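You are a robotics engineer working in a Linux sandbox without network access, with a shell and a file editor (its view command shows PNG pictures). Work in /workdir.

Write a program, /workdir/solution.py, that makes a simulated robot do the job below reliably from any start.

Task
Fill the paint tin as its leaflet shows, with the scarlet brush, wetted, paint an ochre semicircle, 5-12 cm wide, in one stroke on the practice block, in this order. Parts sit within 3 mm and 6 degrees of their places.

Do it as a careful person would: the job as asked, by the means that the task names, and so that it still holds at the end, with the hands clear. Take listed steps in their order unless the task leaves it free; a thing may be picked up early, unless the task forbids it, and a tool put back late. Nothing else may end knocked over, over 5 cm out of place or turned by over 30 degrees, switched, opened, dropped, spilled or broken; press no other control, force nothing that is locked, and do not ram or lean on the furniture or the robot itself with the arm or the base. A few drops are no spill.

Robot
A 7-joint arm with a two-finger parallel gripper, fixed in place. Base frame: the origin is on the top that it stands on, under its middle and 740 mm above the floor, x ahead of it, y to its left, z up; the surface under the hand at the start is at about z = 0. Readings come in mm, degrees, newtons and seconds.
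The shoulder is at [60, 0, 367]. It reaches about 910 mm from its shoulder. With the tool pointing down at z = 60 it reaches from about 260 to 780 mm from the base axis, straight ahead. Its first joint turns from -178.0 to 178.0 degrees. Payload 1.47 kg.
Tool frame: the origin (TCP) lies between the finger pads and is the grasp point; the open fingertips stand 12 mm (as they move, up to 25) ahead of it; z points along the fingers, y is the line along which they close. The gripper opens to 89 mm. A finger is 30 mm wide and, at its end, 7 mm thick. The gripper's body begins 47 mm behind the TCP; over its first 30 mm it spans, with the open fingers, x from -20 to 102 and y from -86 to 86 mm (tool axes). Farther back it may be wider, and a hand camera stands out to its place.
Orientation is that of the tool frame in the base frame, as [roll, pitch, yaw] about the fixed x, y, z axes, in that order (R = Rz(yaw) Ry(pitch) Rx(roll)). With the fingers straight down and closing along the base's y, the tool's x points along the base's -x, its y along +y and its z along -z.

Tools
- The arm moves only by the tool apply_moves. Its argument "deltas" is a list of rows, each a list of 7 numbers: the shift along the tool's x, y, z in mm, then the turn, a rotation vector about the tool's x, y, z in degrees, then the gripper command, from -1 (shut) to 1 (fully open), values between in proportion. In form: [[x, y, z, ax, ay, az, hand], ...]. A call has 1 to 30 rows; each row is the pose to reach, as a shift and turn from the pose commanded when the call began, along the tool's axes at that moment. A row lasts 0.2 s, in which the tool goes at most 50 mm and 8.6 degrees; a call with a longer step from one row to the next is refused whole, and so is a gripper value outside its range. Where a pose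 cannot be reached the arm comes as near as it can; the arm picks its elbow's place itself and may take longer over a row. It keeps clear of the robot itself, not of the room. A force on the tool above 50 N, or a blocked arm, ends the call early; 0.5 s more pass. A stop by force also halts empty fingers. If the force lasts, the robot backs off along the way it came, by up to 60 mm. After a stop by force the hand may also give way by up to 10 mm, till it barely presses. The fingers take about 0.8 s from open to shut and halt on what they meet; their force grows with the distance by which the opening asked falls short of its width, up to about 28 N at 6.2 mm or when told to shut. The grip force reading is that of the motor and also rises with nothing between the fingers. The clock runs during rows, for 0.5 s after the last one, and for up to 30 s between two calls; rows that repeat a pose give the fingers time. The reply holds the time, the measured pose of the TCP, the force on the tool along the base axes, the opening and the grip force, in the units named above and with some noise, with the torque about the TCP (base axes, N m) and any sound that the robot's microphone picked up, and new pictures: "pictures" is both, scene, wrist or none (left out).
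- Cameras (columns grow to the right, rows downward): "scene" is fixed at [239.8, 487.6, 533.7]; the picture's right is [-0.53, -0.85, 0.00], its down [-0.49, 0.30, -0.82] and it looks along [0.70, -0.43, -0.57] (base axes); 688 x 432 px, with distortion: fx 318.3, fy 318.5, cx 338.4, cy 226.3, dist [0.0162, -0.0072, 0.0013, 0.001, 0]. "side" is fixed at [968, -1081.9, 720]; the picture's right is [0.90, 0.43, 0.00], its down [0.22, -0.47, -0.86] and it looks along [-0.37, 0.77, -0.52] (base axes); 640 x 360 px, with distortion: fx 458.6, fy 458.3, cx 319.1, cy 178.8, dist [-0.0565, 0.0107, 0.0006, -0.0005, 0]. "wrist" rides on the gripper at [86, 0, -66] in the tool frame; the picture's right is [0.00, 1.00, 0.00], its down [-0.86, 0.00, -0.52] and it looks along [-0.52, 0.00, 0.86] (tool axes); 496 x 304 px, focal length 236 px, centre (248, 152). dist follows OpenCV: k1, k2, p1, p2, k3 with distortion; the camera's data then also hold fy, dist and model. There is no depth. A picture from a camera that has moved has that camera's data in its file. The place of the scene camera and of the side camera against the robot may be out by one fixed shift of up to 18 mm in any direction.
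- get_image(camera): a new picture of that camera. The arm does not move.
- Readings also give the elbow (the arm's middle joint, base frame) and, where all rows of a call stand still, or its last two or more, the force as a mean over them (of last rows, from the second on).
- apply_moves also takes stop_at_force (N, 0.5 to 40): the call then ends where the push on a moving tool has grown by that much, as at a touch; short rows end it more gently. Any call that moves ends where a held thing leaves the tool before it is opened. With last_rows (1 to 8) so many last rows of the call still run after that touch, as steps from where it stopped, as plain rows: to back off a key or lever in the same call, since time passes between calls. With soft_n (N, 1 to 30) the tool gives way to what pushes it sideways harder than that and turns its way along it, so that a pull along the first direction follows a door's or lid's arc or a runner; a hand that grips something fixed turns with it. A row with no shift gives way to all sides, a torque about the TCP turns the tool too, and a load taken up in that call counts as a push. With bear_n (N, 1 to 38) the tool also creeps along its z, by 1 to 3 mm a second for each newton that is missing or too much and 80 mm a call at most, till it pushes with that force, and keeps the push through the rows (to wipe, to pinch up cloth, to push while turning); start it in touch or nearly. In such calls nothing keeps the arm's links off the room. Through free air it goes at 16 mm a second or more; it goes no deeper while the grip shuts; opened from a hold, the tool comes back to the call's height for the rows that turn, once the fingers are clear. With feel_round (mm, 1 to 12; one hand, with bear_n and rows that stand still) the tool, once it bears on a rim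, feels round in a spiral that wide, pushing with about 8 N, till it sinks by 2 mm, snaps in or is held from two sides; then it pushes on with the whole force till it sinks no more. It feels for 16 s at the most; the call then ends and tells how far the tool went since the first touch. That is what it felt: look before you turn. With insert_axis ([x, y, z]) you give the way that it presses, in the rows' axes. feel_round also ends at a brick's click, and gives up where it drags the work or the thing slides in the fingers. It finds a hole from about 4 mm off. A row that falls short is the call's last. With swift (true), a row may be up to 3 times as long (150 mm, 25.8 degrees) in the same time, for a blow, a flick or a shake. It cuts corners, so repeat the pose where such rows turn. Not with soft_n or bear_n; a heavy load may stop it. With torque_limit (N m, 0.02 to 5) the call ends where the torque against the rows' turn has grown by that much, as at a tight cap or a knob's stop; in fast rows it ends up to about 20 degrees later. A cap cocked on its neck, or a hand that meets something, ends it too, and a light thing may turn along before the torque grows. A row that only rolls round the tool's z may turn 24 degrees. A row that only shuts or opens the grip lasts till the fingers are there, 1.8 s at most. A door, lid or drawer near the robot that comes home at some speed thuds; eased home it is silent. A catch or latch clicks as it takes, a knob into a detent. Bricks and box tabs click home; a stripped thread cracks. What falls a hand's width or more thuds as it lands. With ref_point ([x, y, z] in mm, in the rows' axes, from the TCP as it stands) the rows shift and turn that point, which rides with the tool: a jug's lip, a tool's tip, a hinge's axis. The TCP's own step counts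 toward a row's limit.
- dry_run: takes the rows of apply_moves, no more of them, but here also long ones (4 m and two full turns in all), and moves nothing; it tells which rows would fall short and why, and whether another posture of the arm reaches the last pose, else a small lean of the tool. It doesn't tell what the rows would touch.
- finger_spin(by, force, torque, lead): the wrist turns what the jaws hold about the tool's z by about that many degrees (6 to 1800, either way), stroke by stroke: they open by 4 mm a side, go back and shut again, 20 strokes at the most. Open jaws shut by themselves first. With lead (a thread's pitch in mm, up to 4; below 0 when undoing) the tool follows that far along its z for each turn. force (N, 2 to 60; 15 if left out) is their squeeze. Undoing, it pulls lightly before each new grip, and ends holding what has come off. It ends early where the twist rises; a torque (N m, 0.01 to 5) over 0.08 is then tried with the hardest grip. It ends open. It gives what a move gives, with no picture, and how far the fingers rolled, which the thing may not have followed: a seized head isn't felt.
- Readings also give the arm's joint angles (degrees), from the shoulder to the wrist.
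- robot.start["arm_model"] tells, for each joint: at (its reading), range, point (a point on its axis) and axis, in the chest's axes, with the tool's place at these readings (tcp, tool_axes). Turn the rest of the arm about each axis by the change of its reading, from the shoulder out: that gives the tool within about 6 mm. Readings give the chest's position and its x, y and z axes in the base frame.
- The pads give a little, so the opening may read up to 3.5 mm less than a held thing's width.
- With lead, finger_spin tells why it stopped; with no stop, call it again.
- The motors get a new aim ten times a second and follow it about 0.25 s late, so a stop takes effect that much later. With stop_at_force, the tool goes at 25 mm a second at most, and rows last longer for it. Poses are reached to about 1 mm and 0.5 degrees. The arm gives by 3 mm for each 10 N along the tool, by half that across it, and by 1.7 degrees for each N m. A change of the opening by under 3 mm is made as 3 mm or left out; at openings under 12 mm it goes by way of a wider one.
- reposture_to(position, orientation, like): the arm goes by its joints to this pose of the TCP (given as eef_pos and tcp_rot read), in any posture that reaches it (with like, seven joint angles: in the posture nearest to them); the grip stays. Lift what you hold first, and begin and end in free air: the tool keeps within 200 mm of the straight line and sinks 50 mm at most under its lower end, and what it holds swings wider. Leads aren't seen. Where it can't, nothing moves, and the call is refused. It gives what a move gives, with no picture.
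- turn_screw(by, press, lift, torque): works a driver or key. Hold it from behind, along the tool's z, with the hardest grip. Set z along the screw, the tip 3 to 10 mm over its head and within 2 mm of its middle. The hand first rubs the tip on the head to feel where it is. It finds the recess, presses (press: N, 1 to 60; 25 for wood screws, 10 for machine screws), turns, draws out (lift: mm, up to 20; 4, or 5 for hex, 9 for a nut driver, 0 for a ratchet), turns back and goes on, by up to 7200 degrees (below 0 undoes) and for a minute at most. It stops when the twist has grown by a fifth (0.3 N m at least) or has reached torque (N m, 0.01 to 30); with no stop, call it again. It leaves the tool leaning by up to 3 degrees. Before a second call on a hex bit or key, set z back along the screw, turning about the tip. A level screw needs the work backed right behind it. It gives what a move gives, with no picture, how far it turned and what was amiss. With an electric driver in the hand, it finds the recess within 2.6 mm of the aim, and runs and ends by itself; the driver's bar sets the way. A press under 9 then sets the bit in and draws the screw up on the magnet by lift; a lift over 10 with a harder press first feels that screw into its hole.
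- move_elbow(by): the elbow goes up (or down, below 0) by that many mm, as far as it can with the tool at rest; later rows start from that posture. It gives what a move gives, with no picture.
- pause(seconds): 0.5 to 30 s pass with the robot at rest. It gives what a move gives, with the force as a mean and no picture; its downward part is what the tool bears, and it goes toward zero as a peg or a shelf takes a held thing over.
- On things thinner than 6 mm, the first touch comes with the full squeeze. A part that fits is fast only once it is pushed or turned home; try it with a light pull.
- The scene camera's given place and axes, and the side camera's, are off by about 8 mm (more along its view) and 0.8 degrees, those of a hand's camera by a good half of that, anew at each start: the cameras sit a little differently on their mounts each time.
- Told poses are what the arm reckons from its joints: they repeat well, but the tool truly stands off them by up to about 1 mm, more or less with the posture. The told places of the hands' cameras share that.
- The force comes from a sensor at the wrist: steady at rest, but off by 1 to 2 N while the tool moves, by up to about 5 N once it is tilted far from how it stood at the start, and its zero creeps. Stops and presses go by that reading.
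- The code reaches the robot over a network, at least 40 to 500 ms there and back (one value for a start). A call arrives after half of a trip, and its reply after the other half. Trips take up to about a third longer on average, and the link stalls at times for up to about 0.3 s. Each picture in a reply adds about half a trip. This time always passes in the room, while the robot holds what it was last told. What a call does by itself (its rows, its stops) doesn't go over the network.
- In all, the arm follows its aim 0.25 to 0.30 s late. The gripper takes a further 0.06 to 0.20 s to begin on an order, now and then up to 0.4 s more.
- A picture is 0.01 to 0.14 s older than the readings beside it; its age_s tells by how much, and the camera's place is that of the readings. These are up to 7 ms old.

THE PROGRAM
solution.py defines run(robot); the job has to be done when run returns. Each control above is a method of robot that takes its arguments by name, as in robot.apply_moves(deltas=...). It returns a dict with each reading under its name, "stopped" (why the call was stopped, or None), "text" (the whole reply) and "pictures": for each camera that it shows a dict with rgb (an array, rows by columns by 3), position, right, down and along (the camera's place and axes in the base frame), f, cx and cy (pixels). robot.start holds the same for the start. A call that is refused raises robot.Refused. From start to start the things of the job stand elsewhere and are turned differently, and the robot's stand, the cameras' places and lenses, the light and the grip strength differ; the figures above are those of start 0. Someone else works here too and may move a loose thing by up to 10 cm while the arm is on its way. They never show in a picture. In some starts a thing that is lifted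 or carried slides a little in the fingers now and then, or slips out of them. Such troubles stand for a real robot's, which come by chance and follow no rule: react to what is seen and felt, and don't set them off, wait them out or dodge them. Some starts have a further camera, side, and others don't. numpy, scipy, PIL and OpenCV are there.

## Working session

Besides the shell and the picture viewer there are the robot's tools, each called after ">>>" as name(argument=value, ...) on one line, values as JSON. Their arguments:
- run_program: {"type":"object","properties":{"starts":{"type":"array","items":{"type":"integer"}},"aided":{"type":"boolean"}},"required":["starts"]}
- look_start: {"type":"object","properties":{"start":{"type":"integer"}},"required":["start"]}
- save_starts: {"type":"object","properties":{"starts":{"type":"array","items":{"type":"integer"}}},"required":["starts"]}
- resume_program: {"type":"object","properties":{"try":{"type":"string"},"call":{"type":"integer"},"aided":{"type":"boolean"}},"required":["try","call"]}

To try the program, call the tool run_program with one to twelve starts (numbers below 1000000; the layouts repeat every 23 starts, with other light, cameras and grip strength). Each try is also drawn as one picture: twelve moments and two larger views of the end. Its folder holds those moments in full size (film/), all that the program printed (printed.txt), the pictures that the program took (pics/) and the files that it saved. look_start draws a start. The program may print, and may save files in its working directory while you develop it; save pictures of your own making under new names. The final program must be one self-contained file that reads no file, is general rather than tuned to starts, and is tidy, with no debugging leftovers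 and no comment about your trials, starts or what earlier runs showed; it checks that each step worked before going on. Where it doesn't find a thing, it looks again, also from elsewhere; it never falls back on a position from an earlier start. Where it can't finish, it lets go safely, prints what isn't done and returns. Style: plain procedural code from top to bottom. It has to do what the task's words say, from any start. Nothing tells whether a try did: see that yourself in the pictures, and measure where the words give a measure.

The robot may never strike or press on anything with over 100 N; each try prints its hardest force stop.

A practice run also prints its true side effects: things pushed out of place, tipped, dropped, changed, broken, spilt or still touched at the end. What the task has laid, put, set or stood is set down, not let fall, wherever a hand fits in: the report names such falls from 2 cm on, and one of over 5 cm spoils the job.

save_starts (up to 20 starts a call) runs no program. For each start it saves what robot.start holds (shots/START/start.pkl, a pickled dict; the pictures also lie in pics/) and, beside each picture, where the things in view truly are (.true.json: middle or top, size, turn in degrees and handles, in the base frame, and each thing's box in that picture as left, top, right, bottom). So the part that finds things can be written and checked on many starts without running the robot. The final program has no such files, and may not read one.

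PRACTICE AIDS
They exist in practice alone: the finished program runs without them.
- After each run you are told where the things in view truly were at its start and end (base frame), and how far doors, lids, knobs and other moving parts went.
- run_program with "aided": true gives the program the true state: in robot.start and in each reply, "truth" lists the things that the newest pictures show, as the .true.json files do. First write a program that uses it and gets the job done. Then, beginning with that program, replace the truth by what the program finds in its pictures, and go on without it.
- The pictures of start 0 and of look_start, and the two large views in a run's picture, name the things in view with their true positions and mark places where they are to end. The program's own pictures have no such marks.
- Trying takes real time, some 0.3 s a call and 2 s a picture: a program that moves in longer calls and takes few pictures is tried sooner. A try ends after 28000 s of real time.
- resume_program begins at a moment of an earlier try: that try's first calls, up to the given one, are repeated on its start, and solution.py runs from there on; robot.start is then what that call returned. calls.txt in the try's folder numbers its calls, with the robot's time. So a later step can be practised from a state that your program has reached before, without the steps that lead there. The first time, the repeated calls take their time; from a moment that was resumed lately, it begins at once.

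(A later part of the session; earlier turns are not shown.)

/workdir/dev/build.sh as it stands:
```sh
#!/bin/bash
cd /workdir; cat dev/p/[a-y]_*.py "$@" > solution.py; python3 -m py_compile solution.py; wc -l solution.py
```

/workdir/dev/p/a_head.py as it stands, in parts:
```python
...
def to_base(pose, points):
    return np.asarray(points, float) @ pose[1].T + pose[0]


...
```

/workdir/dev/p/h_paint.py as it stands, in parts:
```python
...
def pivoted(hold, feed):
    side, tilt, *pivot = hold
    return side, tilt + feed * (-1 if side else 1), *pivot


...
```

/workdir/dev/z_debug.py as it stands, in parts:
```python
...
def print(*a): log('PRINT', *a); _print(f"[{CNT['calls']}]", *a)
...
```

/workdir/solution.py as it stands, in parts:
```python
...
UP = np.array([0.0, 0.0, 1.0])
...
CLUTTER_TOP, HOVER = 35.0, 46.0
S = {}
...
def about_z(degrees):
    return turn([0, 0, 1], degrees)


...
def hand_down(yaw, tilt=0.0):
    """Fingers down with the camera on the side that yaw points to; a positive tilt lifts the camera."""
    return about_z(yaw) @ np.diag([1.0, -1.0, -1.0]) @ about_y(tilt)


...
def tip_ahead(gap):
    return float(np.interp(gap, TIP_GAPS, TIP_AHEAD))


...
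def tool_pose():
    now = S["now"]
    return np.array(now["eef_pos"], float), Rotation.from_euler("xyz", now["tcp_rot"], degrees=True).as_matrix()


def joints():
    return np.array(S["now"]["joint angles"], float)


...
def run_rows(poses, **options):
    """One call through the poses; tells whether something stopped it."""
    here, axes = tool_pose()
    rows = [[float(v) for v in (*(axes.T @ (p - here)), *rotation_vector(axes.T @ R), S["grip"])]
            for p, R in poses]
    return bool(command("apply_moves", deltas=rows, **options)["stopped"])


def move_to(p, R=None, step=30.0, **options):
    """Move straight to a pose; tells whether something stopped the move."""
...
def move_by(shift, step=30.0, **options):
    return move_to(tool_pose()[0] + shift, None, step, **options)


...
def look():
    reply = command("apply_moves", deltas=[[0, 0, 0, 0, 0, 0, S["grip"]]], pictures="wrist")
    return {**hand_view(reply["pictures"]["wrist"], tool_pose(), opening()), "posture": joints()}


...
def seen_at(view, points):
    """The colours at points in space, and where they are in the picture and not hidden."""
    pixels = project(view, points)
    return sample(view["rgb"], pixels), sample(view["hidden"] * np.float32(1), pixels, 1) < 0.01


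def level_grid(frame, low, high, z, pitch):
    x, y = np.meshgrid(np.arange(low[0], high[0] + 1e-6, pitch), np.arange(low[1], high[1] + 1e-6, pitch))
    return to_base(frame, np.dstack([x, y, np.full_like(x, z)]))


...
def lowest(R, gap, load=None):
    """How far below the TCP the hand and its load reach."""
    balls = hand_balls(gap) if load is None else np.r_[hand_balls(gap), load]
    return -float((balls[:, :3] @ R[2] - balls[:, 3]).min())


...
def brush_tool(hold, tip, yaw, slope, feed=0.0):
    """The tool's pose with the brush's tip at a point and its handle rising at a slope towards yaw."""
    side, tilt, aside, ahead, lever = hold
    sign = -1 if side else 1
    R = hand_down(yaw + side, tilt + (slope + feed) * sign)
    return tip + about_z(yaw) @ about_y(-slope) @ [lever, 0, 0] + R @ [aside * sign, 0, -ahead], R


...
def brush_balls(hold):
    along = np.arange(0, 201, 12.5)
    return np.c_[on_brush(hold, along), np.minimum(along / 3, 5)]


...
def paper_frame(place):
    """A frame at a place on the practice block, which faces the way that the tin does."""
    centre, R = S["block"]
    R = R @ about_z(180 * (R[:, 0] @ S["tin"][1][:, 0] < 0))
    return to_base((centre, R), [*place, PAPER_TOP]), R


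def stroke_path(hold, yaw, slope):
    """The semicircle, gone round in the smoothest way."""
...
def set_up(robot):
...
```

```bash
cd /workdir && grep -n "HOVER.* = \|PAPER_TOP.* = " solution.py | head; sed -n '/^def hand_down/,/^def /p' solution.py; sed -n '/^def hand_view/,/^def /p' solution.py; cat > dev/z_hop.py <<'EOF'


BLOCKS = [((280, -59), -134, 15.0), ((695, 220), 0, 15 - 22 / 6), ((220, 105), -90, 15 - 22 / 6), ((220, 155), -90, 15.0)]


def infer():
    p, R = tool_pose()
    best = None
    for (xy, turned, aside), place in itertools.product(BLOCKS, [(-40, -28), (-40, 28)]):
        S["block"] = S["tin"] = (np.array([*xy, 0.0]), about_z(turned))
        S["figure place"] = place
        if np.linalg.norm((paper_frame(place)[0] - p)[:2]) > 150:
            continue
        yaw, pitch = min(itertools.product(range(0, 360, 20), np.arange(-20, 40, 0.1)), key=lambda c: np.linalg.norm(hand_down(c[0] + 180, c[1]) - R))
        for slope, lever in itertools.product((27, 31, 35, 39), np.arange(74, 98, 0.5)):
            hold = (180, pitch + slope - 6, aside, tip_ahead(10) - 12, lever)
            tip, *rest = stroke_path(hold, yaw, slope)[0]
            q, Q = brush_tool(hold, tip, yaw, *rest)
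            q = q + UP * max(HOVER + lowest(Q, 10, brush_balls(hold)) - q[2], 12)
            e = np.linalg.norm(q - p)
            if best is None or e < best[0]:
                best = (e, S["block"], place, hold, yaw, slope)
    e, S["block"], S["figure place"], hold, yaw, slope = best
    S["tin"] = S["block"]
    print("fit", round(e, 1), np.round(hold, 1), yaw, slope, "grip", S["now"]["grasp_force"], "q", np.round(joints()))
    return hold, yaw, slope


def run(robot):
    set_up(robot)
    S["grip"] = -1.0
    hold, yaw, slope = infer()
    variant(hold, yaw, slope)
    move_by(UP * 40, 10)
    frame = paper_frame(S["figure place"])
    R = hand_down(yaw + 180, 0)
    move_to(frame[0] + UP * 120 - R @ [10, 0, 0], R)
    S["white"] = np.ones(3)
    view = look()
    rgb = seen_at(view, level_grid(frame, (-50, -36), (50, 36), 0, 0.33))[0][::-1]
    cv2.imwrite("figure.png", np.clip(rgb[..., ::-1], 0, 255).astype("u1"))
EOF
cat > dev/z_v.py <<'EOF'


def variant(hold, yaw, slope):
    poses = [brush_tool(hold, tip, yaw, *rest) for tip, *rest in stroke_path(hold, yaw, slope)]
    t = S["now"]["time"]
    print(run_rows(poses + [(poses[-1][0] + 8 * UP, poses[-1][1])], stop_at_force=20), S["now"]["time"] - t, np.round(joints()))
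EOF
sed -n '/^def take(/,/^def /p' solution.py; dev/build.sh dev/z_hop.py dev/z_v.py
```

```text
27:MAT_TOP, TRAY_TOP, WELL_FLOOR, CHART_TOP, PAPER_TOP, CUP_TOP = 12.0, 21.0, 16.0, 14.0, 20.0, 62.0
54:CLUTTER_TOP, HOVER = 35.0, 46.0
def hand_down(yaw, tilt=0.0):
    """Fingers down with the camera on the side that yaw points to; a positive tilt lifts the camera."""
    return about_z(yaw) @ np.diag([1.0, -1.0, -1.0]) @ about_y(tilt)


def flat_pose(x, y, yaw, z=0.0):
def hand_view(picture, tool, gap):
    """A wrist picture with the camera's true place, and a mask of what the fingers and their load hide."""
    view = make_view(picture)
    view["pose"], view["rgb"] = mounted(view["told"], S["mount"]), np.minimum(view["rgb"] * S["gain"], 255)
    tip, half = tip_ahead(gap), gap / 2
    parts = [grid_points((-15, 15), (half, half + 7), (tip, tip - 16)),
             grid_points((-15, 15), (half, half + 13), (tip - 16, tip - 45)),
             np.r_[grid_points((-18, 18), (half - 1, half + 18), (tip - 37, tip - 60)),
                   grid_points((-10, 10), (half * 0.72 + 56,), (tip - 70,))]]
    if S["load"] is not None:
        parts.append(np.concatenate([ball[:3] + (ball[3] + 2) * grid_points(*[(-1, 1)] * 3) for ball in S["load"]]))
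    for part, side in itertools.product(parts, (1, -1)):
        outline = project(view, to_base(tool, part * [1, side, 1]))
        cv2.fillConvexPoly(view["hidden"], cv2.convexHull(np.round(outline).astype(np.int32)), 1)
    reach = 5 if S["mount"].any() else 29
    view["hidden"] = cv2.dilate(view["hidden"], np.ones((reach, reach), np.uint8))
    return view


def look():
def take(reach, width):
    """Come down on a thing, shut the fingers on it and lift it."""
    p, R = reach["tool"]
    move_to(p + reach["lift"], R)
    S["way out"] = p + reach["lift"]
    if move_to(p, R, 5, stop_at_force=5):
        raise Trouble("the fingers met something on the way down")
    set_opening(0)
    if abs(opening() - width) > 2:
        set_opening(reach["gap"])
        raise Trouble("the fingers did not shut on the thing")
    S["load"], S["width"] = reach["load"], opening()
    withdraw(12)
    check_hold()


def check_hold():
2376 solution.py
```

```bash
cd /workdir && sed -n '/^def set_opening/,/^def /p' solution.py
```

```text
def set_opening(gap):
    S["grip"] = float(np.clip(gap / 44.5 - 1, -1, 1))
    run_rows([tool_pose()] * 2)


def way_is_free(route, gap, load):
```

>>> resume_program(try="111_start535", call=478)

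```text
start 535: the program ran to its end; ended at 984 s after 4 calls; force stops 0; side effects: none; picture: runs/112_start535/film.png
truly, at the start (base frame, mm): studio paint tin middle [429.0, 81.0, 17.0], turned -134.0 degrees; lemon yellow whole pan middle [584.0, 229.0, 18.0], turned 117.0 degrees; yellow ochre whole pan middle [404.0, 208.0, 10.0], turned -54.0 degrees; orange whole pan middle [667.0, 13.0, 18.0], turned -162.0 degrees; cadmium red whole pan middle [766.0, 237.0, 18.0], turned 23.0 degrees; rose whole pan middle [565.0, 276.0, 18.0], turned 74.0 degrees; violet whole pan middle [391.0, 416.0, 6.0], turned -81.0 degrees; cobalt blue whole pan middle [762.0, 127.0, 18.0], turned 119.0 degrees; turquoise whole pan middle [460.0, 274.0, 6.0], turned -47.0 degrees; sap green whole pan middle [522.0, 191.0, 18.0], turned -131.0 degrees; burnt umber whole pan middle [642.0, 351.0, 18.0], turned 94.0 degrees; lamp black whole pan middle [585.0, 323.0, 18.0], turned 103.0 degrees; chinese white whole pan middle [645.0, 138.0, 18.0], turned 146.0 degrees; travel brush tube middle [677.0, 120.0, 24.0], turned -134.0 degrees; scarlet brush middle [303.0, -179.0, 27.0], turned 46.0 degrees; practice block middle [280.0, -59.0, 16.0], turned -134.0 degrees
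truly, at the end (base frame, mm): studio paint tin middle [430.0, 80.0, 17.0], turned -134.0 degrees; lemon yellow whole pan middle [497.0, 98.0, 22.0], turned 46.0 degrees; yellow ochre whole pan middle [481.0, 81.0, 22.0], turned -134.0 degrees; orange whole pan middle [464.0, 64.0, 22.0], turned -134.0 degrees; cadmium red whole pan middle [448.0, 47.0, 22.0], turned -134.0 degrees; rose whole pan middle [430.0, 30.0, 22.0], turned 46.0 degrees; violet whole pan middle [414.0, 12.0, 22.0], turned -134.0 degrees; cobalt blue whole pan middle [464.0, 130.0, 22.0], turned 46.0 degrees; turquoise whole pan middle [448.0, 113.0, 22.0], turned -134.0 degrees; sap green whole pan middle [431.0, 96.0, 22.0], turned -134.0 degrees; burnt umber whole pan middle [414.0, 78.0, 22.0], turned -134.0 degrees; lamp black whole pan middle [398.0, 61.0, 22.0], turned 46.0 degrees; chinese white whole pan middle [381.0, 44.0, 22.0], turned 46.0 degrees; travel brush tube middle [396.0, 111.0, 20.0], turned -134.0 degrees; scarlet brush middle [326.0, -39.0, 127.0], turned -84.0 degrees; practice block middle [280.0, -59.0, 16.0], turned -134.0 degrees
fit 1.2 [180.   42.2  15.   13.2  84. ] 100 31 grip 21.6 q [ 17.   3.   3. 162. -45.  24. 143.]
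False 10.899999999999977 [-41.  19.  30. 155.  51.  38.  20.]
```

```bash
cd /workdir; ls -la --time-style=full-iso runs/112_start535 dev/z_v.py | cut -c30-; cat runs/112_start535/calls.txt | tail -5
```

```text
 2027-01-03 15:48:27.366687222 +0000 dev/z_v.py



 4096 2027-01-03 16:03:13.315713945 +0000 .
12288 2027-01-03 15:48:53.171682507 +0000 ..
11554 1970-01-01 00:00:00.000000000 +0000 calls.txt
94367 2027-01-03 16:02:35.529828917 +0000 figure.png
 4096 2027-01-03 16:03:13.287713944 +0000 film
03150 1970-01-01 00:00:00.000000000 +0000 film.png
 4096 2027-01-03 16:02:35.462284751 +0000 pics
  158 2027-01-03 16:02:27.557032833 +0000 printed.txt
05872 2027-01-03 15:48:53.179682508 +0000 solution.py
478 968.0 s reposture_to
479 978.9 s apply_moves
480 980.8 s apply_moves
481 983.1 s apply_moves
482 984.2 s apply_moves
```

View /workdir/runs/112_start535/figure.png

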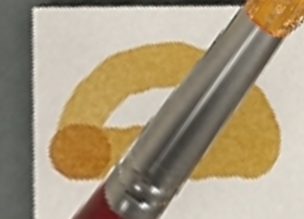

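```bash
cd /workdir && python3 - <<'EOF'
s=open('dev/z_hop.py').read()
s=s[:s.index('    move_by(UP * 40, 10)')]+'''    move_by(UP * 40, 10)
    frame = paper_frame((0, 28))
    R = hand_down(yaw + 180, 0)
    S["white"] = np.ones(3)
    out = None
    for side in (-45, 45):
        move_to(frame[0] + UP * 135 - R @ [10, side, 0], R)
        view = look()
        rgb, vis = seen_at(view, level_grid(frame, (-88, -36), (88, 40), 0, 0.4))
        out = rgb if out is None else np.concatenate([out, rgb], axis=1)
    cv2.imwrite("figure.png", np.clip(out[::-1, :, ::-1], 0, 255).astype("u1"))
'''
open('dev/z_hop.py','w').write(s)
EOF
cat > dev/z_v.py <<'EOF'


def variant(hold, yaw, slope):
    import os
    rng = np.random.default_rng(int.from_bytes(os.urandom(4), "little"))
    frame = paper_frame(S["figure place"])
    for x, y in [(-30, -15), (-30, 5), (-30, 24), (35, 24), (35, 5)]:
        a = np.array([x, y, 0]) + rng.uniform(-1, 1, 3) * [1, 1, 1.5]
        P = lambda d: to_base(frame, a + [d, 0, 0])
        path = [(P(0), slope, f) for f in (-6, -3, 0, 3)] + [(P(d), slope - d * 0.078, 3 + d * 0.25) for d in (20, 40)]
        poses = [brush_tool(hold, tip, yaw, *rest) for tip, *rest in path]
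        move_to(poses[0][0] + 18 * UP, poses[0][1])
        for _ in range(rng.integers(3)):
            move_to(poses[0][0] + (18 + rng.uniform(1, 3)) * UP, poses[0][1])
        if run_rows(poses + [(poses[-1][0] + 8 * UP, poses[-1][1])], stop_at_force=20):
            print(S["now"]["stopped"])
        hold = pivoted(hold, 12)
        move_by(UP * 15, 8)
EOF
dev/build.sh dev/z_hop.py dev/z_v.py
```

```text
2391 solution.py
```

>>> resume_program(try="111_start535", call=478)

```text
start 535: the program ran to its end; ended at 1021 s after 24 calls; force stops 0; side effects: none; picture: runs/113_start535/film.png
truly, at the start (base frame, mm): studio paint tin middle [429.0, 81.0, 17.0], turned -134.0 degrees; lemon yellow whole pan middle [584.0, 229.0, 18.0], turned 117.0 degrees; yellow ochre whole pan middle [404.0, 208.0, 10.0], turned -54.0 degrees; orange whole pan middle [667.0, 13.0, 18.0], turned -162.0 degrees; cadmium red whole pan middle [766.0, 237.0, 18.0], turned 23.0 degrees; rose whole pan middle [565.0, 276.0, 18.0], turned 74.0 degrees; violet whole pan middle [391.0, 416.0, 6.0], turned -81.0 degrees; cobalt blue whole pan middle [762.0, 127.0, 18.0], turned 119.0 degrees; turquoise whole pan middle [460.0, 274.0, 6.0], turned -47.0 degrees; sap green whole pan middle [522.0, 191.0, 18.0], turned -131.0 degrees; burnt umber whole pan middle [642.0, 351.0, 18.0], turned 94.0 degrees; lamp black whole pan middle [585.0, 323.0, 18.0], turned 103.0 degrees; chinese white whole pan middle [645.0, 138.0, 18.0], turned 146.0 degrees; travel brush tube middle [677.0, 120.0, 24.0], turned -134.0 degrees; scarlet brush middle [303.0, -179.0, 27.0], turned 46.0 degrees; practice block middle [280.0, -59.0, 16.0], turned -134.0 degrees
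truly, at the end (base frame, mm): studio paint tin middle [430.0, 80.0, 17.0], turned -134.0 degrees; lemon yellow whole pan middle [497.0, 98.0, 22.0], turned 46.0 degrees; yellow ochre whole pan middle [481.0, 81.0, 22.0], turned -134.0 degrees; orange whole pan middle [464.0, 64.0, 22.0], turned -134.0 degrees; cadmium red whole pan middle [448.0, 47.0, 22.0], turned -134.0 degrees; rose whole pan middle [430.0, 30.0, 22.0], turned 46.0 degrees; violet whole pan middle [414.0, 12.0, 22.0], turned -134.0 degrees; cobalt blue whole pan middle [464.0, 130.0, 22.0], turned 46.0 degrees; turquoise whole pan middle [448.0, 113.0, 22.0], turned -134.0 degrees; sap green whole pan middle [431.0, 96.0, 22.0], turned -134.0 degrees; burnt umber whole pan middle [414.0, 78.0, 22.0], turned -134.0 degrees; lamp black whole pan middle [398.0, 61.0, 22.0], turned 46.0 degrees; chinese white whole pan middle [381.0, 44.0, 22.0], turned 46.0 degrees; travel brush tube middle [396.0, 111.0, 20.0], turned -134.0 degrees; scarlet brush middle [342.0, -60.0, 140.0], turned -93.0 degrees; practice block middle [280.0, -60.0, 16.0], turned -134.0 degrees
fit 1.2 [180.   42.2  15.   13.2  84. ] 100 31 grip 21.6 q [ 17.   3.   3. 162. -45.  24. 143.]
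```

View /workdir/runs/113_start535/figure.png

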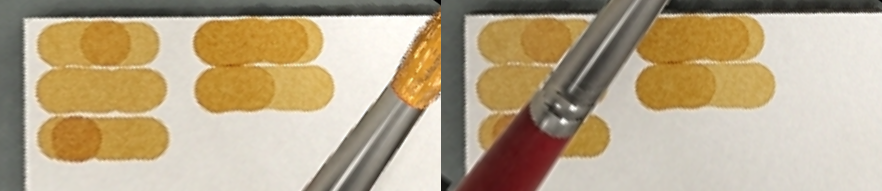

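```bash
cd /workdir && dev/build.sh && cmp solution.py dev/sol_v14.py && echo same
```

```text
2329 solution.py
same
```

>>> run_program(starts=[542,543,544,545,546,547,548,549,550,551,552,553])

```text
start 542: the program ran to its end; ended at 893 s after 476 calls; force stops 0; side effects: none; picture: runs/114_start542/film.png
truly, at the start (base frame, mm): studio paint tin middle [230.0, 360.0, 17.0], turned -90.0 degrees; lemon yellow whole pan middle [252.0, 695.0, 18.0], turned 169.0 degrees; yellow ochre whole pan middle [132.0, 610.0, 12.0], turned -139.0 degrees; orange whole pan middle [431.0, 549.0, 18.0], turned -162.0 degrees; cadmium red whole pan middle [463.0, 608.0, 18.0], turned -114.0 degrees; rose whole pan middle [161.0, 505.0, 18.0], turned 41.0 degrees; violet whole pan middle [238.0, 580.0, 18.0], turned 78.0 degrees; cobalt blue whole pan middle [435.0, 657.0, 18.0], turned 22.0 degrees; turquoise whole pan middle [208.0, 723.0, 18.0], turned 32.0 degrees; sap green whole pan middle [160.0, 704.0, 18.0], turned -124.0 degrees; burnt umber whole pan middle [181.0, 652.0, 18.0], turned 158.0 degrees; lamp black whole pan middle [227.0, 645.0, 18.0], turned -23.0 degrees; chinese white whole pan middle [415.0, 488.0, 18.0], turned 149.0 degrees; travel brush tube middle [381.0, 560.0, 24.0], turned -90.0 degrees; scarlet brush middle [320.0, 85.0, 27.0], turned 90.0 degrees; practice block middle [220.0, 155.0, 16.0], turned -90.0 degrees
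truly, at the end (base frame, mm): studio paint tin middle [230.0, 360.0, 17.0], turned -90.0 degrees; lemon yellow whole pan middle [266.0, 420.0, 22.0], turned 89.0 degrees; yellow ochre whole pan middle [266.0, 396.0, 22.0], turned 90.0 degrees; orange whole pan middle [266.0, 372.0, 22.0], turned -90.0 degrees; cadmium red whole pan middle [266.0, 348.0, 22.0], turned 90.0 degrees; rose whole pan middle [266.0, 324.0, 22.0], turned -91.0 degrees; violet whole pan middle [266.0, 301.0, 22.0], turned -90.0 degrees; cobalt blue whole pan middle [220.0, 420.0, 22.0], turned 90.0 degrees; turquoise whole pan middle [220.0, 396.0, 22.0], turned 90.0 degrees; sap green whole pan middle [220.0, 372.0, 22.0], turned -90.0 degrees; burnt umber whole pan middle [220.0, 348.0, 22.0], turned -90.0 degrees; lamp black whole pan middle [220.0, 324.0, 22.0], turned -90.0 degrees; chinese white whole pan middle [220.0, 300.0, 22.0], turned 90.0 degrees; travel brush tube middle [184.0, 360.0, 20.0], turned -90.0 degrees; scarlet brush middle [319.0, 85.0, 27.0], turned 89.0 degrees; practice block middle [220.0, 155.0, 16.0], turned -90.0 degrees
The tin is filled and the semicircle is painted.

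start 543: the program ran to its end; ended at 1532 s after 691 calls; force stops 0; side effects: none; picture: runs/114_start543/film.png
truly, at the start (base frame, mm): studio paint tin middle [230.0, 410.0, 17.0], turned -90.0 degrees; lemon yellow whole pan middle [259.0, 586.0, 18.0], turned -14.0 degrees; yellow ochre whole pan middle [174.0, 787.0, 18.0], turned 66.0 degrees; orange whole pan middle [482.0, 433.0, 10.0], turned 6.0 degrees; cadmium red whole pan middle [355.0, 697.0, 18.0], turned 29.0 degrees; rose whole pan middle [132.0, 606.0, 10.0], turned -7.0 degrees; violet whole pan middle [177.0, 678.0, 18.0], turned 28.0 degrees; cobalt blue whole pan middle [262.0, 777.0, 18.0], turned -131.0 degrees; turquoise whole pan middle [251.0, 672.0, 18.0], turned 18.0 degrees; sap green whole pan middle [90.0, 344.0, 6.0], turned 46.0 degrees; burnt umber whole pan middle [192.0, 585.0, 18.0], turned 73.0 degrees; lamp black whole pan middle [99.0, 727.0, 6.0], turned 50.0 degrees; chinese white whole pan middle [312.0, 530.0, 18.0], turned 42.0 degrees; travel brush tube middle [380.0, 610.0, 24.0], turned -90.0 degrees; scarlet brush middle [320.0, 135.0, 27.0], turned 90.0 degrees; practice block middle [220.0, 205.0, 16.0], turned -90.0 degrees
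truly, at the end (base frame, mm): studio paint tin middle [230.0, 410.0, 17.0], turned -90.0 degrees; lemon yellow whole pan middle [266.0, 470.0, 22.0], turned -91.0 degrees; yellow ochre whole pan middle [266.0, 445.0, 22.0], turned 90.0 degrees; orange whole pan middle [266.0, 422.0, 22.0], turned 90.0 degrees; cadmium red whole pan middle [266.0, 398.0, 22.0], turned -90.0 degrees; rose whole pan middle [266.0, 374.0, 22.0], turned -90.0 degrees; violet whole pan middle [266.0, 351.0, 22.0], turned -90.0 degrees; cobalt blue whole pan middle [220.0, 470.0, 22.0], turned 90.0 degrees; turquoise whole pan middle [220.0, 445.0, 22.0], turned 90.0 degrees; sap green whole pan middle [220.0, 422.0, 22.0], turned 90.0 degrees; burnt umber whole pan middle [220.0, 397.0, 22.0], turned -90.0 degrees; lamp black whole pan middle [220.0, 374.0, 22.0], turned -90.0 degrees; chinese white whole pan middle [220.0, 350.0, 22.0], turned -90.0 degrees; travel brush tube middle [185.0, 410.0, 21.0], turned -90.0 degrees; scarlet brush middle [320.0, 137.0, 27.0], turned 90.0 degrees; practice block middle [220.0, 205.0, 16.0], turned -90.0 degrees
Trying again: the thing slipped out of the fingers
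Trying again: the fingers met something on the way down
Trying again: the brush did not take up enough paint
The tin is filled and the semicircle is painted.

start 544: the program ran to its end; ended at 987 s after 486 calls; force stops 0; side effects: none; picture: runs/114_start544/film.png
truly, at the start (base frame, mm): studio paint tin middle [241.0, 354.0, 17.0], turned -89.0 degrees; lemon yellow whole pan middle [259.0, 739.0, 18.0], turned 170.0 degrees; yellow ochre whole pan middle [254.0, 499.0, 18.0], turned 24.0 degrees; orange whole pan middle [339.0, 518.0, 18.0], turned 148.0 degrees; cadmium red whole pan middle [342.0, 737.0, 18.0], turned -51.0 degrees; rose whole pan middle [219.0, 699.0, 18.0], turned 163.0 degrees; violet whole pan middle [148.0, 592.0, 14.0], turned -96.0 degrees; cobalt blue whole pan middle [279.0, 654.0, 18.0], turned 89.0 degrees; turquoise whole pan middle [46.0, 587.0, 6.0], turned -63.0 degrees; sap green whole pan middle [145.0, 440.0, 13.0], turned -75.0 degrees; burnt umber whole pan middle [81.0, 255.0, 6.0], turned -100.0 degrees; lamp black whole pan middle [172.0, 495.0, 18.0], turned 90.0 degrees; chinese white whole pan middle [421.0, 559.0, 18.0], turned -174.0 degrees; travel brush tube middle [389.0, 556.0, 24.0], turned -89.0 degrees; scarlet brush middle [335.0, 80.0, 27.0], turned 91.0 degrees; practice block middle [234.0, 149.0, 16.0], turned -89.0 degrees
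truly, at the end (base frame, mm): studio paint tin middle [241.0, 352.0, 17.0], turned -89.0 degrees; lemon yellow whole pan middle [275.0, 413.0, 22.0], turned 91.0 degrees; yellow ochre whole pan middle [275.0, 388.0, 22.0], turned 91.0 degrees; orange whole pan middle [276.0, 364.0, 22.0], turned 91.0 degrees; cadmium red whole pan middle [276.0, 340.0, 22.0], turned 91.0 degrees; rose whole pan middle [277.0, 317.0, 22.0], turned -89.0 degrees; violet whole pan middle [277.0, 293.0, 22.0], turned 91.0 degrees; cobalt blue whole pan middle [229.0, 411.0, 22.0], turned 91.0 degrees; turquoise whole pan middle [230.0, 387.0, 22.0], turned -89.0 degrees; sap green whole pan middle [230.0, 364.0, 22.0], turned 91.0 degrees; burnt umber whole pan middle [230.0, 340.0, 22.0], turned 91.0 degrees; lamp black whole pan middle [231.0, 316.0, 22.0], turned -89.0 degrees; chinese white whole pan middle [231.0, 292.0, 22.0], turned 91.0 degrees; travel brush tube middle [194.0, 352.0, 21.0], turned -89.0 degrees; scarlet brush middle [335.0, 80.0, 27.0], turned 89.0 degrees; practice block middle [234.0, 149.0, 16.0], turned -89.0 degrees
The tin is filled and the semicircle is painted.

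start 545: the program ran to its end; ended at 876 s after 469 calls; force stops 0; side effects: none; picture: runs/114_start545/film.png
truly, at the start (base frame, mm): studio paint tin middle [230.0, 310.0, 17.0], turned -90.0 degrees; lemon yellow whole pan middle [256.0, 654.0, 18.0], turned 124.0 degrees; yellow ochre whole pan middle [117.0, 274.0, 6.0], turned 175.0 degrees; orange whole pan middle [454.0, 400.0, 18.0], turned 172.0 degrees; cadmium red whole pan middle [412.0, 589.0, 18.0], turned 127.0 degrees; rose whole pan middle [203.0, 460.0, 18.0], turned -7.0 degrees; violet whole pan middle [48.0, 567.0, 6.0], turned -6.0 degrees; cobalt blue whole pan middle [264.0, 421.0, 18.0], turned 97.0 degrees; turquoise whole pan middle [251.0, 610.0, 18.0], turned -96.0 degrees; sap green whole pan middle [197.0, 659.0, 18.0], turned 137.0 degrees; burnt umber whole pan middle [158.0, 504.0, 18.0], turned -78.0 degrees; lamp black whole pan middle [96.0, 585.0, 6.0], turned 129.0 degrees; chinese white whole pan middle [446.0, 498.0, 18.0], turned -20.0 degrees; travel brush tube middle [380.0, 510.0, 24.0], turned -90.0 degrees; scarlet brush middle [320.0, 35.0, 27.0], turned 90.0 degrees; practice block middle [220.0, 105.0, 16.0], turned -90.0 degrees
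truly, at the end (base frame, mm): studio paint tin middle [230.0, 309.0, 17.0], turned -90.0 degrees; lemon yellow whole pan middle [266.0, 369.0, 22.0], turned 90.0 degrees; yellow ochre whole pan middle [266.0, 345.0, 22.0], turned -90.0 degrees; orange whole pan middle [266.0, 322.0, 22.0], turned 90.0 degrees; cadmium red whole pan middle [266.0, 297.0, 22.0], turned 90.0 degrees; rose whole pan middle [266.0, 274.0, 22.0], turned -90.0 degrees; violet whole pan middle [266.0, 250.0, 22.0], turned -89.0 degrees; cobalt blue whole pan middle [220.0, 368.0, 22.0], turned -90.0 degrees; turquoise whole pan middle [220.0, 345.0, 22.0], turned -90.0 degrees; sap green whole pan middle [220.0, 321.0, 22.0], turned 90.0 degrees; burnt umber whole pan middle [220.0, 298.0, 22.0], turned 90.0 degrees; lamp black whole pan middle [219.0, 273.0, 22.0], turned 90.0 degrees; chinese white whole pan middle [220.0, 250.0, 22.0], turned 90.0 degrees; travel brush tube middle [184.0, 310.0, 20.0], turned -89.0 degrees; scarlet brush middle [320.0, 32.0, 27.0], turned 91.0 degrees; practice block middle [220.0, 105.0, 16.0], turned -90.0 degrees
The tin is filled and the semicircle is painted.

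start 546: the program ran to its end; ended at 808 s after 407 calls; force stops 0; side effects: none; picture: runs/114_start546/film.png
truly, at the start (base frame, mm): studio paint tin middle [509.0, -184.0, 17.0], turned -45.0 degrees; lemon yellow whole pan middle [415.0, -227.0, 6.0], turned 38.0 degrees; yellow ochre whole pan middle [341.0, -147.0, 14.0], turned -83.0 degrees; orange whole pan middle [555.0, 91.0, 18.0], turned -176.0 degrees; cadmium red whole pan middle [397.0, 31.0, 18.0], turned 126.0 degrees; rose whole pan middle [366.0, -57.0, 18.0], turned -82.0 degrees; violet whole pan middle [286.0, -24.0, 18.0], turned 152.0 degrees; cobalt blue whole pan middle [453.0, 168.0, 18.0], turned 57.0 degrees; turquoise whole pan middle [236.0, -140.0, 6.0], turned 132.0 degrees; sap green whole pan middle [493.0, -352.0, 6.0], turned -107.0 degrees; burnt umber whole pan middle [218.0, -206.0, 6.0], turned 137.0 degrees; lamp black whole pan middle [288.0, 47.0, 18.0], turned 88.0 degrees; chinese white whole pan middle [513.0, 130.0, 18.0], turned -176.0 degrees; travel brush tube middle [474.0, 64.0, 24.0], turned -45.0 degrees; scarlet brush middle [767.0, -315.0, 27.0], turned 135.0 degrees; practice block middle [647.0, -336.0, 16.0], turned -45.0 degrees
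truly, at the end (base frame, mm): studio paint tin middle [510.0, -184.0, 17.0], turned -45.0 degrees; lemon yellow whole pan middle [493.0, -115.0, 22.0], turned 135.0 degrees; yellow ochre whole pan middle [510.0, -132.0, 22.0], turned 135.0 degrees; orange whole pan middle [527.0, -150.0, 22.0], turned -45.0 degrees; cadmium red whole pan middle [544.0, -166.0, 22.0], turned -45.0 degrees; rose whole pan middle [561.0, -183.0, 22.0], turned -45.0 degrees; violet whole pan middle [577.0, -200.0, 22.0], turned 135.0 degrees; cobalt blue whole pan middle [461.0, -149.0, 22.0], turned 135.0 degrees; turquoise whole pan middle [477.0, -165.0, 22.0], turned -45.0 degrees; sap green whole pan middle [495.0, -182.0, 22.0], turned -45.0 degrees; burnt umber whole pan middle [511.0, -199.0, 22.0], turned 135.0 degrees; lamp black whole pan middle [528.0, -215.0, 22.0], turned -45.0 degrees; chinese white whole pan middle [545.0, -232.0, 22.0], turned 135.0 degrees; travel brush tube middle [477.0, -216.0, 21.0], turned -45.0 degrees; scarlet brush middle [767.0, -313.0, 27.0], turned 135.0 degrees; practice block middle [647.0, -336.0, 16.0], turned -45.0 degrees
The tin is filled and the semicircle is painted.

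start 547: the program ran to its end; ended at 1141 s after 541 calls; force stops 0; side effects: none; picture: runs/114_start547/film.png
truly, at the start (base frame, mm): studio paint tin middle [505.0, 238.0, 17.0], turned 0.0 degrees; lemon yellow whole pan middle [273.0, 193.0, 18.0], turned 37.0 degrees; yellow ochre whole pan middle [137.0, 220.0, 18.0], turned -92.0 degrees; orange whole pan middle [385.0, 371.0, 18.0], turned 55.0 degrees; cadmium red whole pan middle [136.0, 275.0, 18.0], turned 65.0 degrees; rose whole pan middle [402.0, 134.0, 10.0], turned 65.0 degrees; violet whole pan middle [336.0, 213.0, 18.0], turned -174.0 degrees; cobalt blue whole pan middle [110.0, 341.0, 18.0], turned -176.0 degrees; turquoise whole pan middle [352.0, -43.0, 6.0], turned -135.0 degrees; sap green whole pan middle [671.0, 99.0, 6.0], turned 16.0 degrees; burnt umber whole pan middle [461.0, 127.0, 6.0], turned -23.0 degrees; lamp black whole pan middle [211.0, 155.0, 18.0], turned 84.0 degrees; chinese white whole pan middle [329.0, 351.0, 18.0], turned -114.0 degrees; travel brush tube middle [305.0, 388.0, 24.0], turned 0.0 degrees; scarlet brush middle [780.0, 327.0, 27.0], turned 180.0 degrees; practice block middle [710.0, 227.0, 16.0], turned 0.0 degrees
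truly, at the end (base frame, mm): studio paint tin middle [503.0, 237.0, 17.0], turned 0.0 degrees; lemon yellow whole pan middle [444.0, 273.0, 22.0], turned 180.0 degrees; yellow ochre whole pan middle [468.0, 274.0, 22.0], turned 0.0 degrees; orange whole pan middle [491.0, 273.0, 22.0], turned 180.0 degrees; cadmium red whole pan middle [515.0, 273.0, 22.0], turned 1.0 degrees; rose whole pan middle [539.0, 273.0, 22.0], turned 180.0 degrees; violet whole pan middle [563.0, 273.0, 22.0], turned 0.0 degrees; cobalt blue whole pan middle [444.0, 227.0, 22.0], turned 0.0 degrees; turquoise whole pan middle [467.0, 227.0, 22.0], turned 0.0 degrees; sap green whole pan middle [491.0, 227.0, 22.0], turned 180.0 degrees; burnt umber whole pan middle [515.0, 227.0, 22.0], turned -180.0 degrees; lamp black whole pan middle [539.0, 227.0, 22.0], turned 0.0 degrees; chinese white whole pan middle [563.0, 227.0, 22.0], turned 180.0 degrees; travel brush tube middle [504.0, 192.0, 20.0], turned 0.0 degrees; scarlet brush middle [778.0, 326.0, 27.0], turned -178.0 degrees; practice block middle [710.0, 227.0, 16.0], turned 0.0 degrees
Trying again: the pan did not show as it was
Trying again: the fingers did not shut on the thing
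Trying again: it did not go into its place
The tin is filled and the semicircle is painted.

start 548: the program ran to its end; ended at 857 s after 455 calls; force stops 0; side effects: none; picture: runs/114_start548/film.png
truly, at the start (base frame, mm): studio paint tin middle [237.0, 349.0, 17.0], turned -92.0 degrees; lemon yellow whole pan middle [224.0, 501.0, 18.0], turned 78.0 degrees; yellow ochre whole pan middle [177.0, 716.0, 18.0], turned 31.0 degrees; orange whole pan middle [447.0, 267.0, 18.0], turned -155.0 degrees; cadmium red whole pan middle [393.0, 667.0, 18.0], turned 90.0 degrees; rose whole pan middle [66.0, 592.0, 6.0], turned 170.0 degrees; violet whole pan middle [89.0, 504.0, 6.0], turned -96.0 degrees; cobalt blue whole pan middle [345.0, 690.0, 18.0], turned -10.0 degrees; turquoise whole pan middle [157.0, 612.0, 15.0], turned 68.0 degrees; sap green whole pan middle [208.0, 660.0, 18.0], turned 59.0 degrees; burnt umber whole pan middle [235.0, 601.0, 18.0], turned -37.0 degrees; lamp black whole pan middle [196.0, 551.0, 18.0], turned 60.0 degrees; chinese white whole pan middle [345.0, 471.0, 18.0], turned 10.0 degrees; travel brush tube middle [395.0, 543.0, 24.0], turned -92.0 degrees; scarlet brush middle [316.0, 71.0, 27.0], turned 88.0 degrees; practice block middle [219.0, 145.0, 16.0], turned -92.0 degrees
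truly, at the end (base frame, mm): studio paint tin middle [237.0, 349.0, 17.0], turned -92.0 degrees; lemon yellow whole pan middle [275.0, 407.0, 22.0], turned 88.0 degrees; yellow ochre whole pan middle [274.0, 384.0, 22.0], turned -92.0 degrees; orange whole pan middle [273.0, 360.0, 22.0], turned 88.0 degrees; cadmium red whole pan middle [272.0, 336.0, 22.0], turned -92.0 degrees; rose whole pan middle [271.0, 312.0, 22.0], turned 88.0 degrees; violet whole pan middle [270.0, 289.0, 22.0], turned 89.0 degrees; cobalt blue whole pan middle [229.0, 409.0, 22.0], turned -92.0 degrees; turquoise whole pan middle [228.0, 386.0, 22.0], turned 88.0 degrees; sap green whole pan middle [227.0, 362.0, 22.0], turned 88.0 degrees; burnt umber whole pan middle [226.0, 338.0, 22.0], turned 88.0 degrees; lamp black whole pan middle [225.0, 315.0, 22.0], turned -92.0 degrees; chinese white whole pan middle [224.0, 290.0, 22.0], turned -92.0 degrees; travel brush tube middle [190.0, 351.0, 21.0], turned -92.0 degrees; scarlet brush middle [315.0, 71.0, 27.0], turned 89.0 degrees; practice block middle [219.0, 145.0, 16.0], turned -92.0 degrees
The tin is filled and the semicircle is painted.

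start 549: the program ran to its end; ended at 1005 s after 535 calls; force stops 0; side effects: none; picture: runs/114_start549/film.png
truly, at the start (base frame, mm): studio paint tin middle [453.0, 127.0, 17.0], turned -135.0 degrees; lemon yellow whole pan middle [577.0, 305.0, 18.0], turned 44.0 degrees; yellow ochre whole pan middle [592.0, 403.0, 12.0], turned -132.0 degrees; orange whole pan middle [755.0, 132.0, 18.0], turned 37.0 degrees; cadmium red whole pan middle [779.0, 312.0, 18.0], turned 168.0 degrees; rose whole pan middle [717.0, 355.0, 18.0], turned 166.0 degrees; violet whole pan middle [269.0, 139.0, 6.0], turned -167.0 degrees; cobalt blue whole pan middle [616.0, 240.0, 18.0], turned 19.0 degrees; turquoise whole pan middle [634.0, 351.0, 18.0], turned 91.0 degrees; sap green whole pan middle [653.0, 456.0, 14.0], turned -133.0 degrees; burnt umber whole pan middle [323.0, 139.0, 10.0], turned 135.0 degrees; lamp black whole pan middle [389.0, 214.0, 10.0], turned -75.0 degrees; chinese white whole pan middle [637.0, -34.0, 13.0], turned 101.0 degrees; travel brush tube middle [700.0, 162.0, 24.0], turned -135.0 degrees; scarlet brush middle [322.0, -131.0, 27.0], turned 45.0 degrees; practice block middle [301.0, -11.0, 16.0], turned -135.0 degrees
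truly, at the end (base frame, mm): studio paint tin middle [453.0, 127.0, 17.0], turned -135.0 degrees; lemon yellow whole pan middle [521.0, 144.0, 22.0], turned 44.0 degrees; yellow ochre whole pan middle [504.0, 127.0, 22.0], turned -135.0 degrees; orange whole pan middle [486.0, 110.0, 22.0], turned 45.0 degrees; cadmium red whole pan middle [470.0, 94.0, 22.0], turned -135.0 degrees; rose whole pan middle [454.0, 76.0, 22.0], turned -135.0 degrees; violet whole pan middle [436.0, 59.0, 22.0], turned 45.0 degrees; cobalt blue whole pan middle [488.0, 176.0, 22.0], turned 45.0 degrees; turquoise whole pan middle [471.0, 159.0, 22.0], turned 45.0 degrees; sap green whole pan middle [455.0, 143.0, 22.0], turned -135.0 degrees; burnt umber whole pan middle [437.0, 126.0, 22.0], turned -135.0 degrees; lamp black whole pan middle [420.0, 109.0, 22.0], turned -135.0 degrees; chinese white whole pan middle [404.0, 92.0, 22.0], turned 45.0 degrees; travel brush tube middle [420.0, 160.0, 21.0], turned -135.0 degrees; scarlet brush middle [323.0, -129.0, 27.0], turned 45.0 degrees; practice block middle [301.0, -11.0, 16.0], turned -135.0 degrees
Trying again: the arm stopped on its way (the held thing left the tool; the commanded pose is now the measured one)
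The tin is filled and the semicircle is painted.

start 550: the program ran to its end; ended at 1009 s after 473 calls; force stops 0; side effects: none; picture: runs/114_start550/film.png
truly, at the start (base frame, mm): studio paint tin middle [230.0, 310.0, 17.0], turned -90.0 degrees; lemon yellow whole pan middle [249.0, 518.0, 18.0], turned -103.0 degrees; yellow ochre whole pan middle [131.0, 233.0, 12.0], turned -79.0 degrees; orange whole pan middle [340.0, 492.0, 18.0], turned 121.0 degrees; cadmium red whole pan middle [325.0, 565.0, 18.0], turned -176.0 degrees; rose whole pan middle [254.0, 453.0, 18.0], turned 120.0 degrees; violet whole pan middle [162.0, 677.0, 18.0], turned -66.0 degrees; cobalt blue whole pan middle [441.0, 547.0, 18.0], turned -140.0 degrees; turquoise whole pan middle [82.0, 637.0, 6.0], turned 51.0 degrees; sap green whole pan middle [125.0, 350.0, 6.0], turned 108.0 degrees; burnt umber whole pan middle [204.0, 466.0, 18.0], turned 97.0 degrees; lamp black whole pan middle [131.0, 552.0, 6.0], turned 18.0 degrees; chinese white whole pan middle [443.0, 326.0, 18.0], turned -95.0 degrees; travel brush tube middle [380.0, 510.0, 24.0], turned -90.0 degrees; scarlet brush middle [320.0, 35.0, 27.0], turned 90.0 degrees; practice block middle [220.0, 105.0, 16.0], turned -90.0 degrees
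truly, at the end (base frame, mm): studio paint tin middle [229.0, 310.0, 17.0], turned -90.0 degrees; lemon yellow whole pan middle [265.0, 370.0, 22.0], turned -90.0 degrees; yellow ochre whole pan middle [265.0, 345.0, 22.0], turned -90.0 degrees; orange whole pan middle [265.0, 322.0, 22.0], turned -90.0 degrees; cadmium red whole pan middle [265.0, 299.0, 22.0], turned -90.0 degrees; rose whole pan middle [265.0, 274.0, 22.0], turned 90.0 degrees; violet whole pan middle [265.0, 250.0, 22.0], turned -89.0 degrees; cobalt blue whole pan middle [219.0, 369.0, 22.0], turned -90.0 degrees; turquoise whole pan middle [219.0, 346.0, 22.0], turned 90.0 degrees; sap green whole pan middle [219.0, 321.0, 22.0], turned 90.0 degrees; burnt umber whole pan middle [219.0, 298.0, 22.0], turned -90.0 degrees; lamp black whole pan middle [219.0, 274.0, 22.0], turned -90.0 degrees; chinese white whole pan middle [220.0, 250.0, 22.0], turned -90.0 degrees; travel brush tube middle [183.0, 309.0, 21.0], turned -90.0 degrees; scarlet brush middle [319.0, 36.0, 27.0], turned 91.0 degrees; practice block middle [220.0, 105.0, 16.0], turned -90.0 degrees
The tin is filled and the semicircle is painted.

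start 551: the program ran to its end; ended at 1080 s after 546 calls; force stops 0; side effects: none; picture: runs/114_start551/film.png
truly, at the start (base frame, mm): studio paint tin middle [490.0, 230.0, 17.0], turned 0.0 degrees; lemon yellow whole pan middle [270.0, 127.0, 6.0], turned 171.0 degrees; yellow ochre whole pan middle [269.0, -20.0, 6.0], turned 55.0 degrees; orange whole pan middle [465.0, 478.0, 6.0], turned -96.0 degrees; cadmium red whole pan middle [118.0, 281.0, 18.0], turned 85.0 degrees; rose whole pan middle [423.0, 123.0, 10.0], turned -51.0 degrees; violet whole pan middle [330.0, 237.0, 18.0], turned -93.0 degrees; cobalt blue whole pan middle [208.0, 376.0, 18.0], turned 177.0 degrees; turquoise whole pan middle [165.0, 243.0, 18.0], turned -118.0 degrees; sap green whole pan middle [308.0, 178.0, 18.0], turned 72.0 degrees; burnt umber whole pan middle [197.0, 191.0, 18.0], turned -49.0 degrees; lamp black whole pan middle [174.0, 121.0, 10.0], turned -91.0 degrees; chinese white whole pan middle [280.0, 297.0, 18.0], turned -117.0 degrees; travel brush tube middle [290.0, 380.0, 24.0], turned 0.0 degrees; scarlet brush middle [765.0, 320.0, 27.0], turned 180.0 degrees; practice block middle [695.0, 220.0, 16.0], turned 0.0 degrees
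truly, at the end (base frame, mm): studio paint tin middle [490.0, 230.0, 17.0], turned 0.0 degrees; lemon yellow whole pan middle [431.0, 265.0, 22.0], turned 0.0 degrees; yellow ochre whole pan middle [455.0, 266.0, 22.0], turned 180.0 degrees; orange whole pan middle [479.0, 266.0, 22.0], turned -179.0 degrees; cadmium red whole pan middle [502.0, 265.0, 22.0], turned 0.0 degrees; rose whole pan middle [526.0, 265.0, 22.0], turned 0.0 degrees; violet whole pan middle [549.0, 265.0, 22.0], turned 180.0 degrees; cobalt blue whole pan middle [431.0, 220.0, 22.0], turned 0.0 degrees; turquoise whole pan middle [454.0, 219.0, 22.0], turned 0.0 degrees; sap green whole pan middle [478.0, 220.0, 22.0], turned -180.0 degrees; burnt umber whole pan middle [502.0, 219.0, 22.0], turned 179.0 degrees; lamp black whole pan middle [526.0, 219.0, 22.0], turned 0.0 degrees; chinese white whole pan middle [549.0, 219.0, 22.0], turned 180.0 degrees; travel brush tube middle [491.0, 183.0, 21.0], turned 0.0 degrees; scarlet brush middle [765.0, 319.0, 27.0], turned 180.0 degrees; practice block middle [695.0, 220.0, 16.0], turned 0.0 degrees
Trying again: the pan did not show as it was
The tin is filled and the semicircle is painted.

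start 552: the program ran to its end; ended at 1141 s after 506 calls; force stops 0; side effects: none; picture: runs/114_start552/film.png
truly, at the start (base frame, mm): studio paint tin middle [501.0, -149.0, 17.0], turned -45.0 degrees; lemon yellow whole pan middle [238.0, 6.0, 18.0], turned -120.0 degrees; yellow ochre whole pan middle [226.0, 84.0, 18.0], turned 141.0 degrees; orange whole pan middle [423.0, 45.0, 18.0], turned -73.0 degrees; cadmium red whole pan middle [348.0, 174.0, 18.0], turned 84.0 degrees; rose whole pan middle [233.0, -52.0, 6.0], turned 75.0 degrees; violet whole pan middle [253.0, -119.0, 6.0], turned -110.0 degrees; cobalt blue whole pan middle [371.0, 127.0, 18.0], turned -123.0 degrees; turquoise whole pan middle [346.0, -29.0, 18.0], turned -84.0 degrees; sap green whole pan middle [408.0, -73.0, 18.0], turned -130.0 degrees; burnt umber whole pan middle [418.0, -207.0, 6.0], turned 23.0 degrees; lamp black whole pan middle [482.0, -267.0, 6.0], turned -143.0 degrees; chinese white whole pan middle [644.0, 14.0, 18.0], turned 107.0 degrees; travel brush tube middle [468.0, 99.0, 24.0], turned -45.0 degrees; scarlet brush middle [759.0, -281.0, 27.0], turned 135.0 degrees; practice block middle [638.0, -302.0, 16.0], turned -45.0 degrees
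truly, at the end (base frame, mm): studio paint tin middle [500.0, -147.0, 17.0], turned -45.0 degrees; lemon yellow whole pan middle [484.0, -79.0, 22.0], turned -45.0 degrees; yellow ochre whole pan middle [501.0, -96.0, 22.0], turned -45.0 degrees; orange whole pan middle [518.0, -113.0, 22.0], turned -45.0 degrees; cadmium red whole pan middle [534.0, -129.0, 22.0], turned -45.0 degrees; rose whole pan middle [551.0, -147.0, 22.0], turned -45.0 degrees; violet whole pan middle [567.0, -164.0, 22.0], turned -44.0 degrees; cobalt blue whole pan middle [451.0, -111.0, 22.0], turned -45.0 degrees; turquoise whole pan middle [469.0, -129.0, 22.0], turned -45.0 degrees; sap green whole pan middle [485.0, -146.0, 22.0], turned -45.0 degrees; burnt umber whole pan middle [501.0, -162.0, 22.0], turned -45.0 degrees; lamp black whole pan middle [519.0, -180.0, 22.0], turned -45.0 degrees; chinese white whole pan middle [535.0, -196.0, 22.0], turned -45.0 degrees; travel brush tube middle [468.0, -179.0, 20.0], turned -45.0 degrees; scarlet brush middle [758.0, -280.0, 27.0], turned 132.0 degrees; practice block middle [638.0, -302.0, 16.0], turned -45.0 degrees
Trying again: it did not go into its place
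The tin is filled and the semicircle is painted.

start 553: the program ran to its end; ended at 955 s after 467 calls; force stops 0; side effects: none; picture: runs/114_start553/film.png
truly, at the start (base frame, mm): studio paint tin middle [490.0, 230.0, 17.0], turned 0.0 degrees; lemon yellow whole pan middle [285.0, 69.0, 6.0], turned 3.0 degrees; yellow ochre whole pan middle [175.0, 28.0, 6.0], turned -94.0 degrees; orange whole pan middle [516.0, 447.0, 18.0], turned -37.0 degrees; cadmium red whole pan middle [254.0, 426.0, 18.0], turned -70.0 degrees; rose whole pan middle [158.0, 193.0, 18.0], turned 166.0 degrees; violet whole pan middle [276.0, 250.0, 18.0], turned -150.0 degrees; cobalt blue whole pan middle [190.0, 420.0, 18.0], turned -53.0 degrees; turquoise whole pan middle [224.0, 256.0, 18.0], turned 140.0 degrees; sap green whole pan middle [363.0, 257.0, 18.0], turned 170.0 degrees; burnt umber whole pan middle [191.0, 138.0, 14.0], turned 6.0 degrees; lamp black whole pan middle [509.0, 129.0, 12.0], turned -28.0 degrees; chinese white whole pan middle [373.0, 408.0, 18.0], turned 90.0 degrees; travel brush tube middle [290.0, 380.0, 24.0], turned 0.0 degrees; scarlet brush middle [765.0, 320.0, 27.0], turned 180.0 degrees; practice block middle [695.0, 220.0, 16.0], turned 0.0 degrees
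truly, at the end (base frame, mm): studio paint tin middle [490.0, 229.0, 17.0], turned 0.0 degrees; lemon yellow whole pan middle [430.0, 265.0, 22.0], turned 179.0 degrees; yellow ochre whole pan middle [454.0, 266.0, 22.0], turned 179.0 degrees; orange whole pan middle [479.0, 265.0, 22.0], turned 180.0 degrees; cadmium red whole pan middle [502.0, 265.0, 22.0], turned 179.0 degrees; rose whole pan middle [526.0, 265.0, 22.0], turned -1.0 degrees; violet whole pan middle [549.0, 264.0, 22.0], turned 180.0 degrees; cobalt blue whole pan middle [430.0, 219.0, 22.0], turned -1.0 degrees; turquoise whole pan middle [454.0, 219.0, 22.0], turned 180.0 degrees; sap green whole pan middle [478.0, 219.0, 22.0], turned 180.0 degrees; burnt umber whole pan middle [502.0, 219.0, 22.0], turned -1.0 degrees; lamp black whole pan middle [526.0, 219.0, 22.0], turned -1.0 degrees; chinese white whole pan middle [549.0, 218.0, 22.0], turned -1.0 degrees; travel brush tube middle [490.0, 184.0, 20.0], turned 0.0 degrees; scarlet brush middle [767.0, 318.0, 27.0], turned -178.0 degrees; practice block middle [695.0, 220.0, 16.0], turned 0.0 degrees
The tin is filled and the semicircle is painted.
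```

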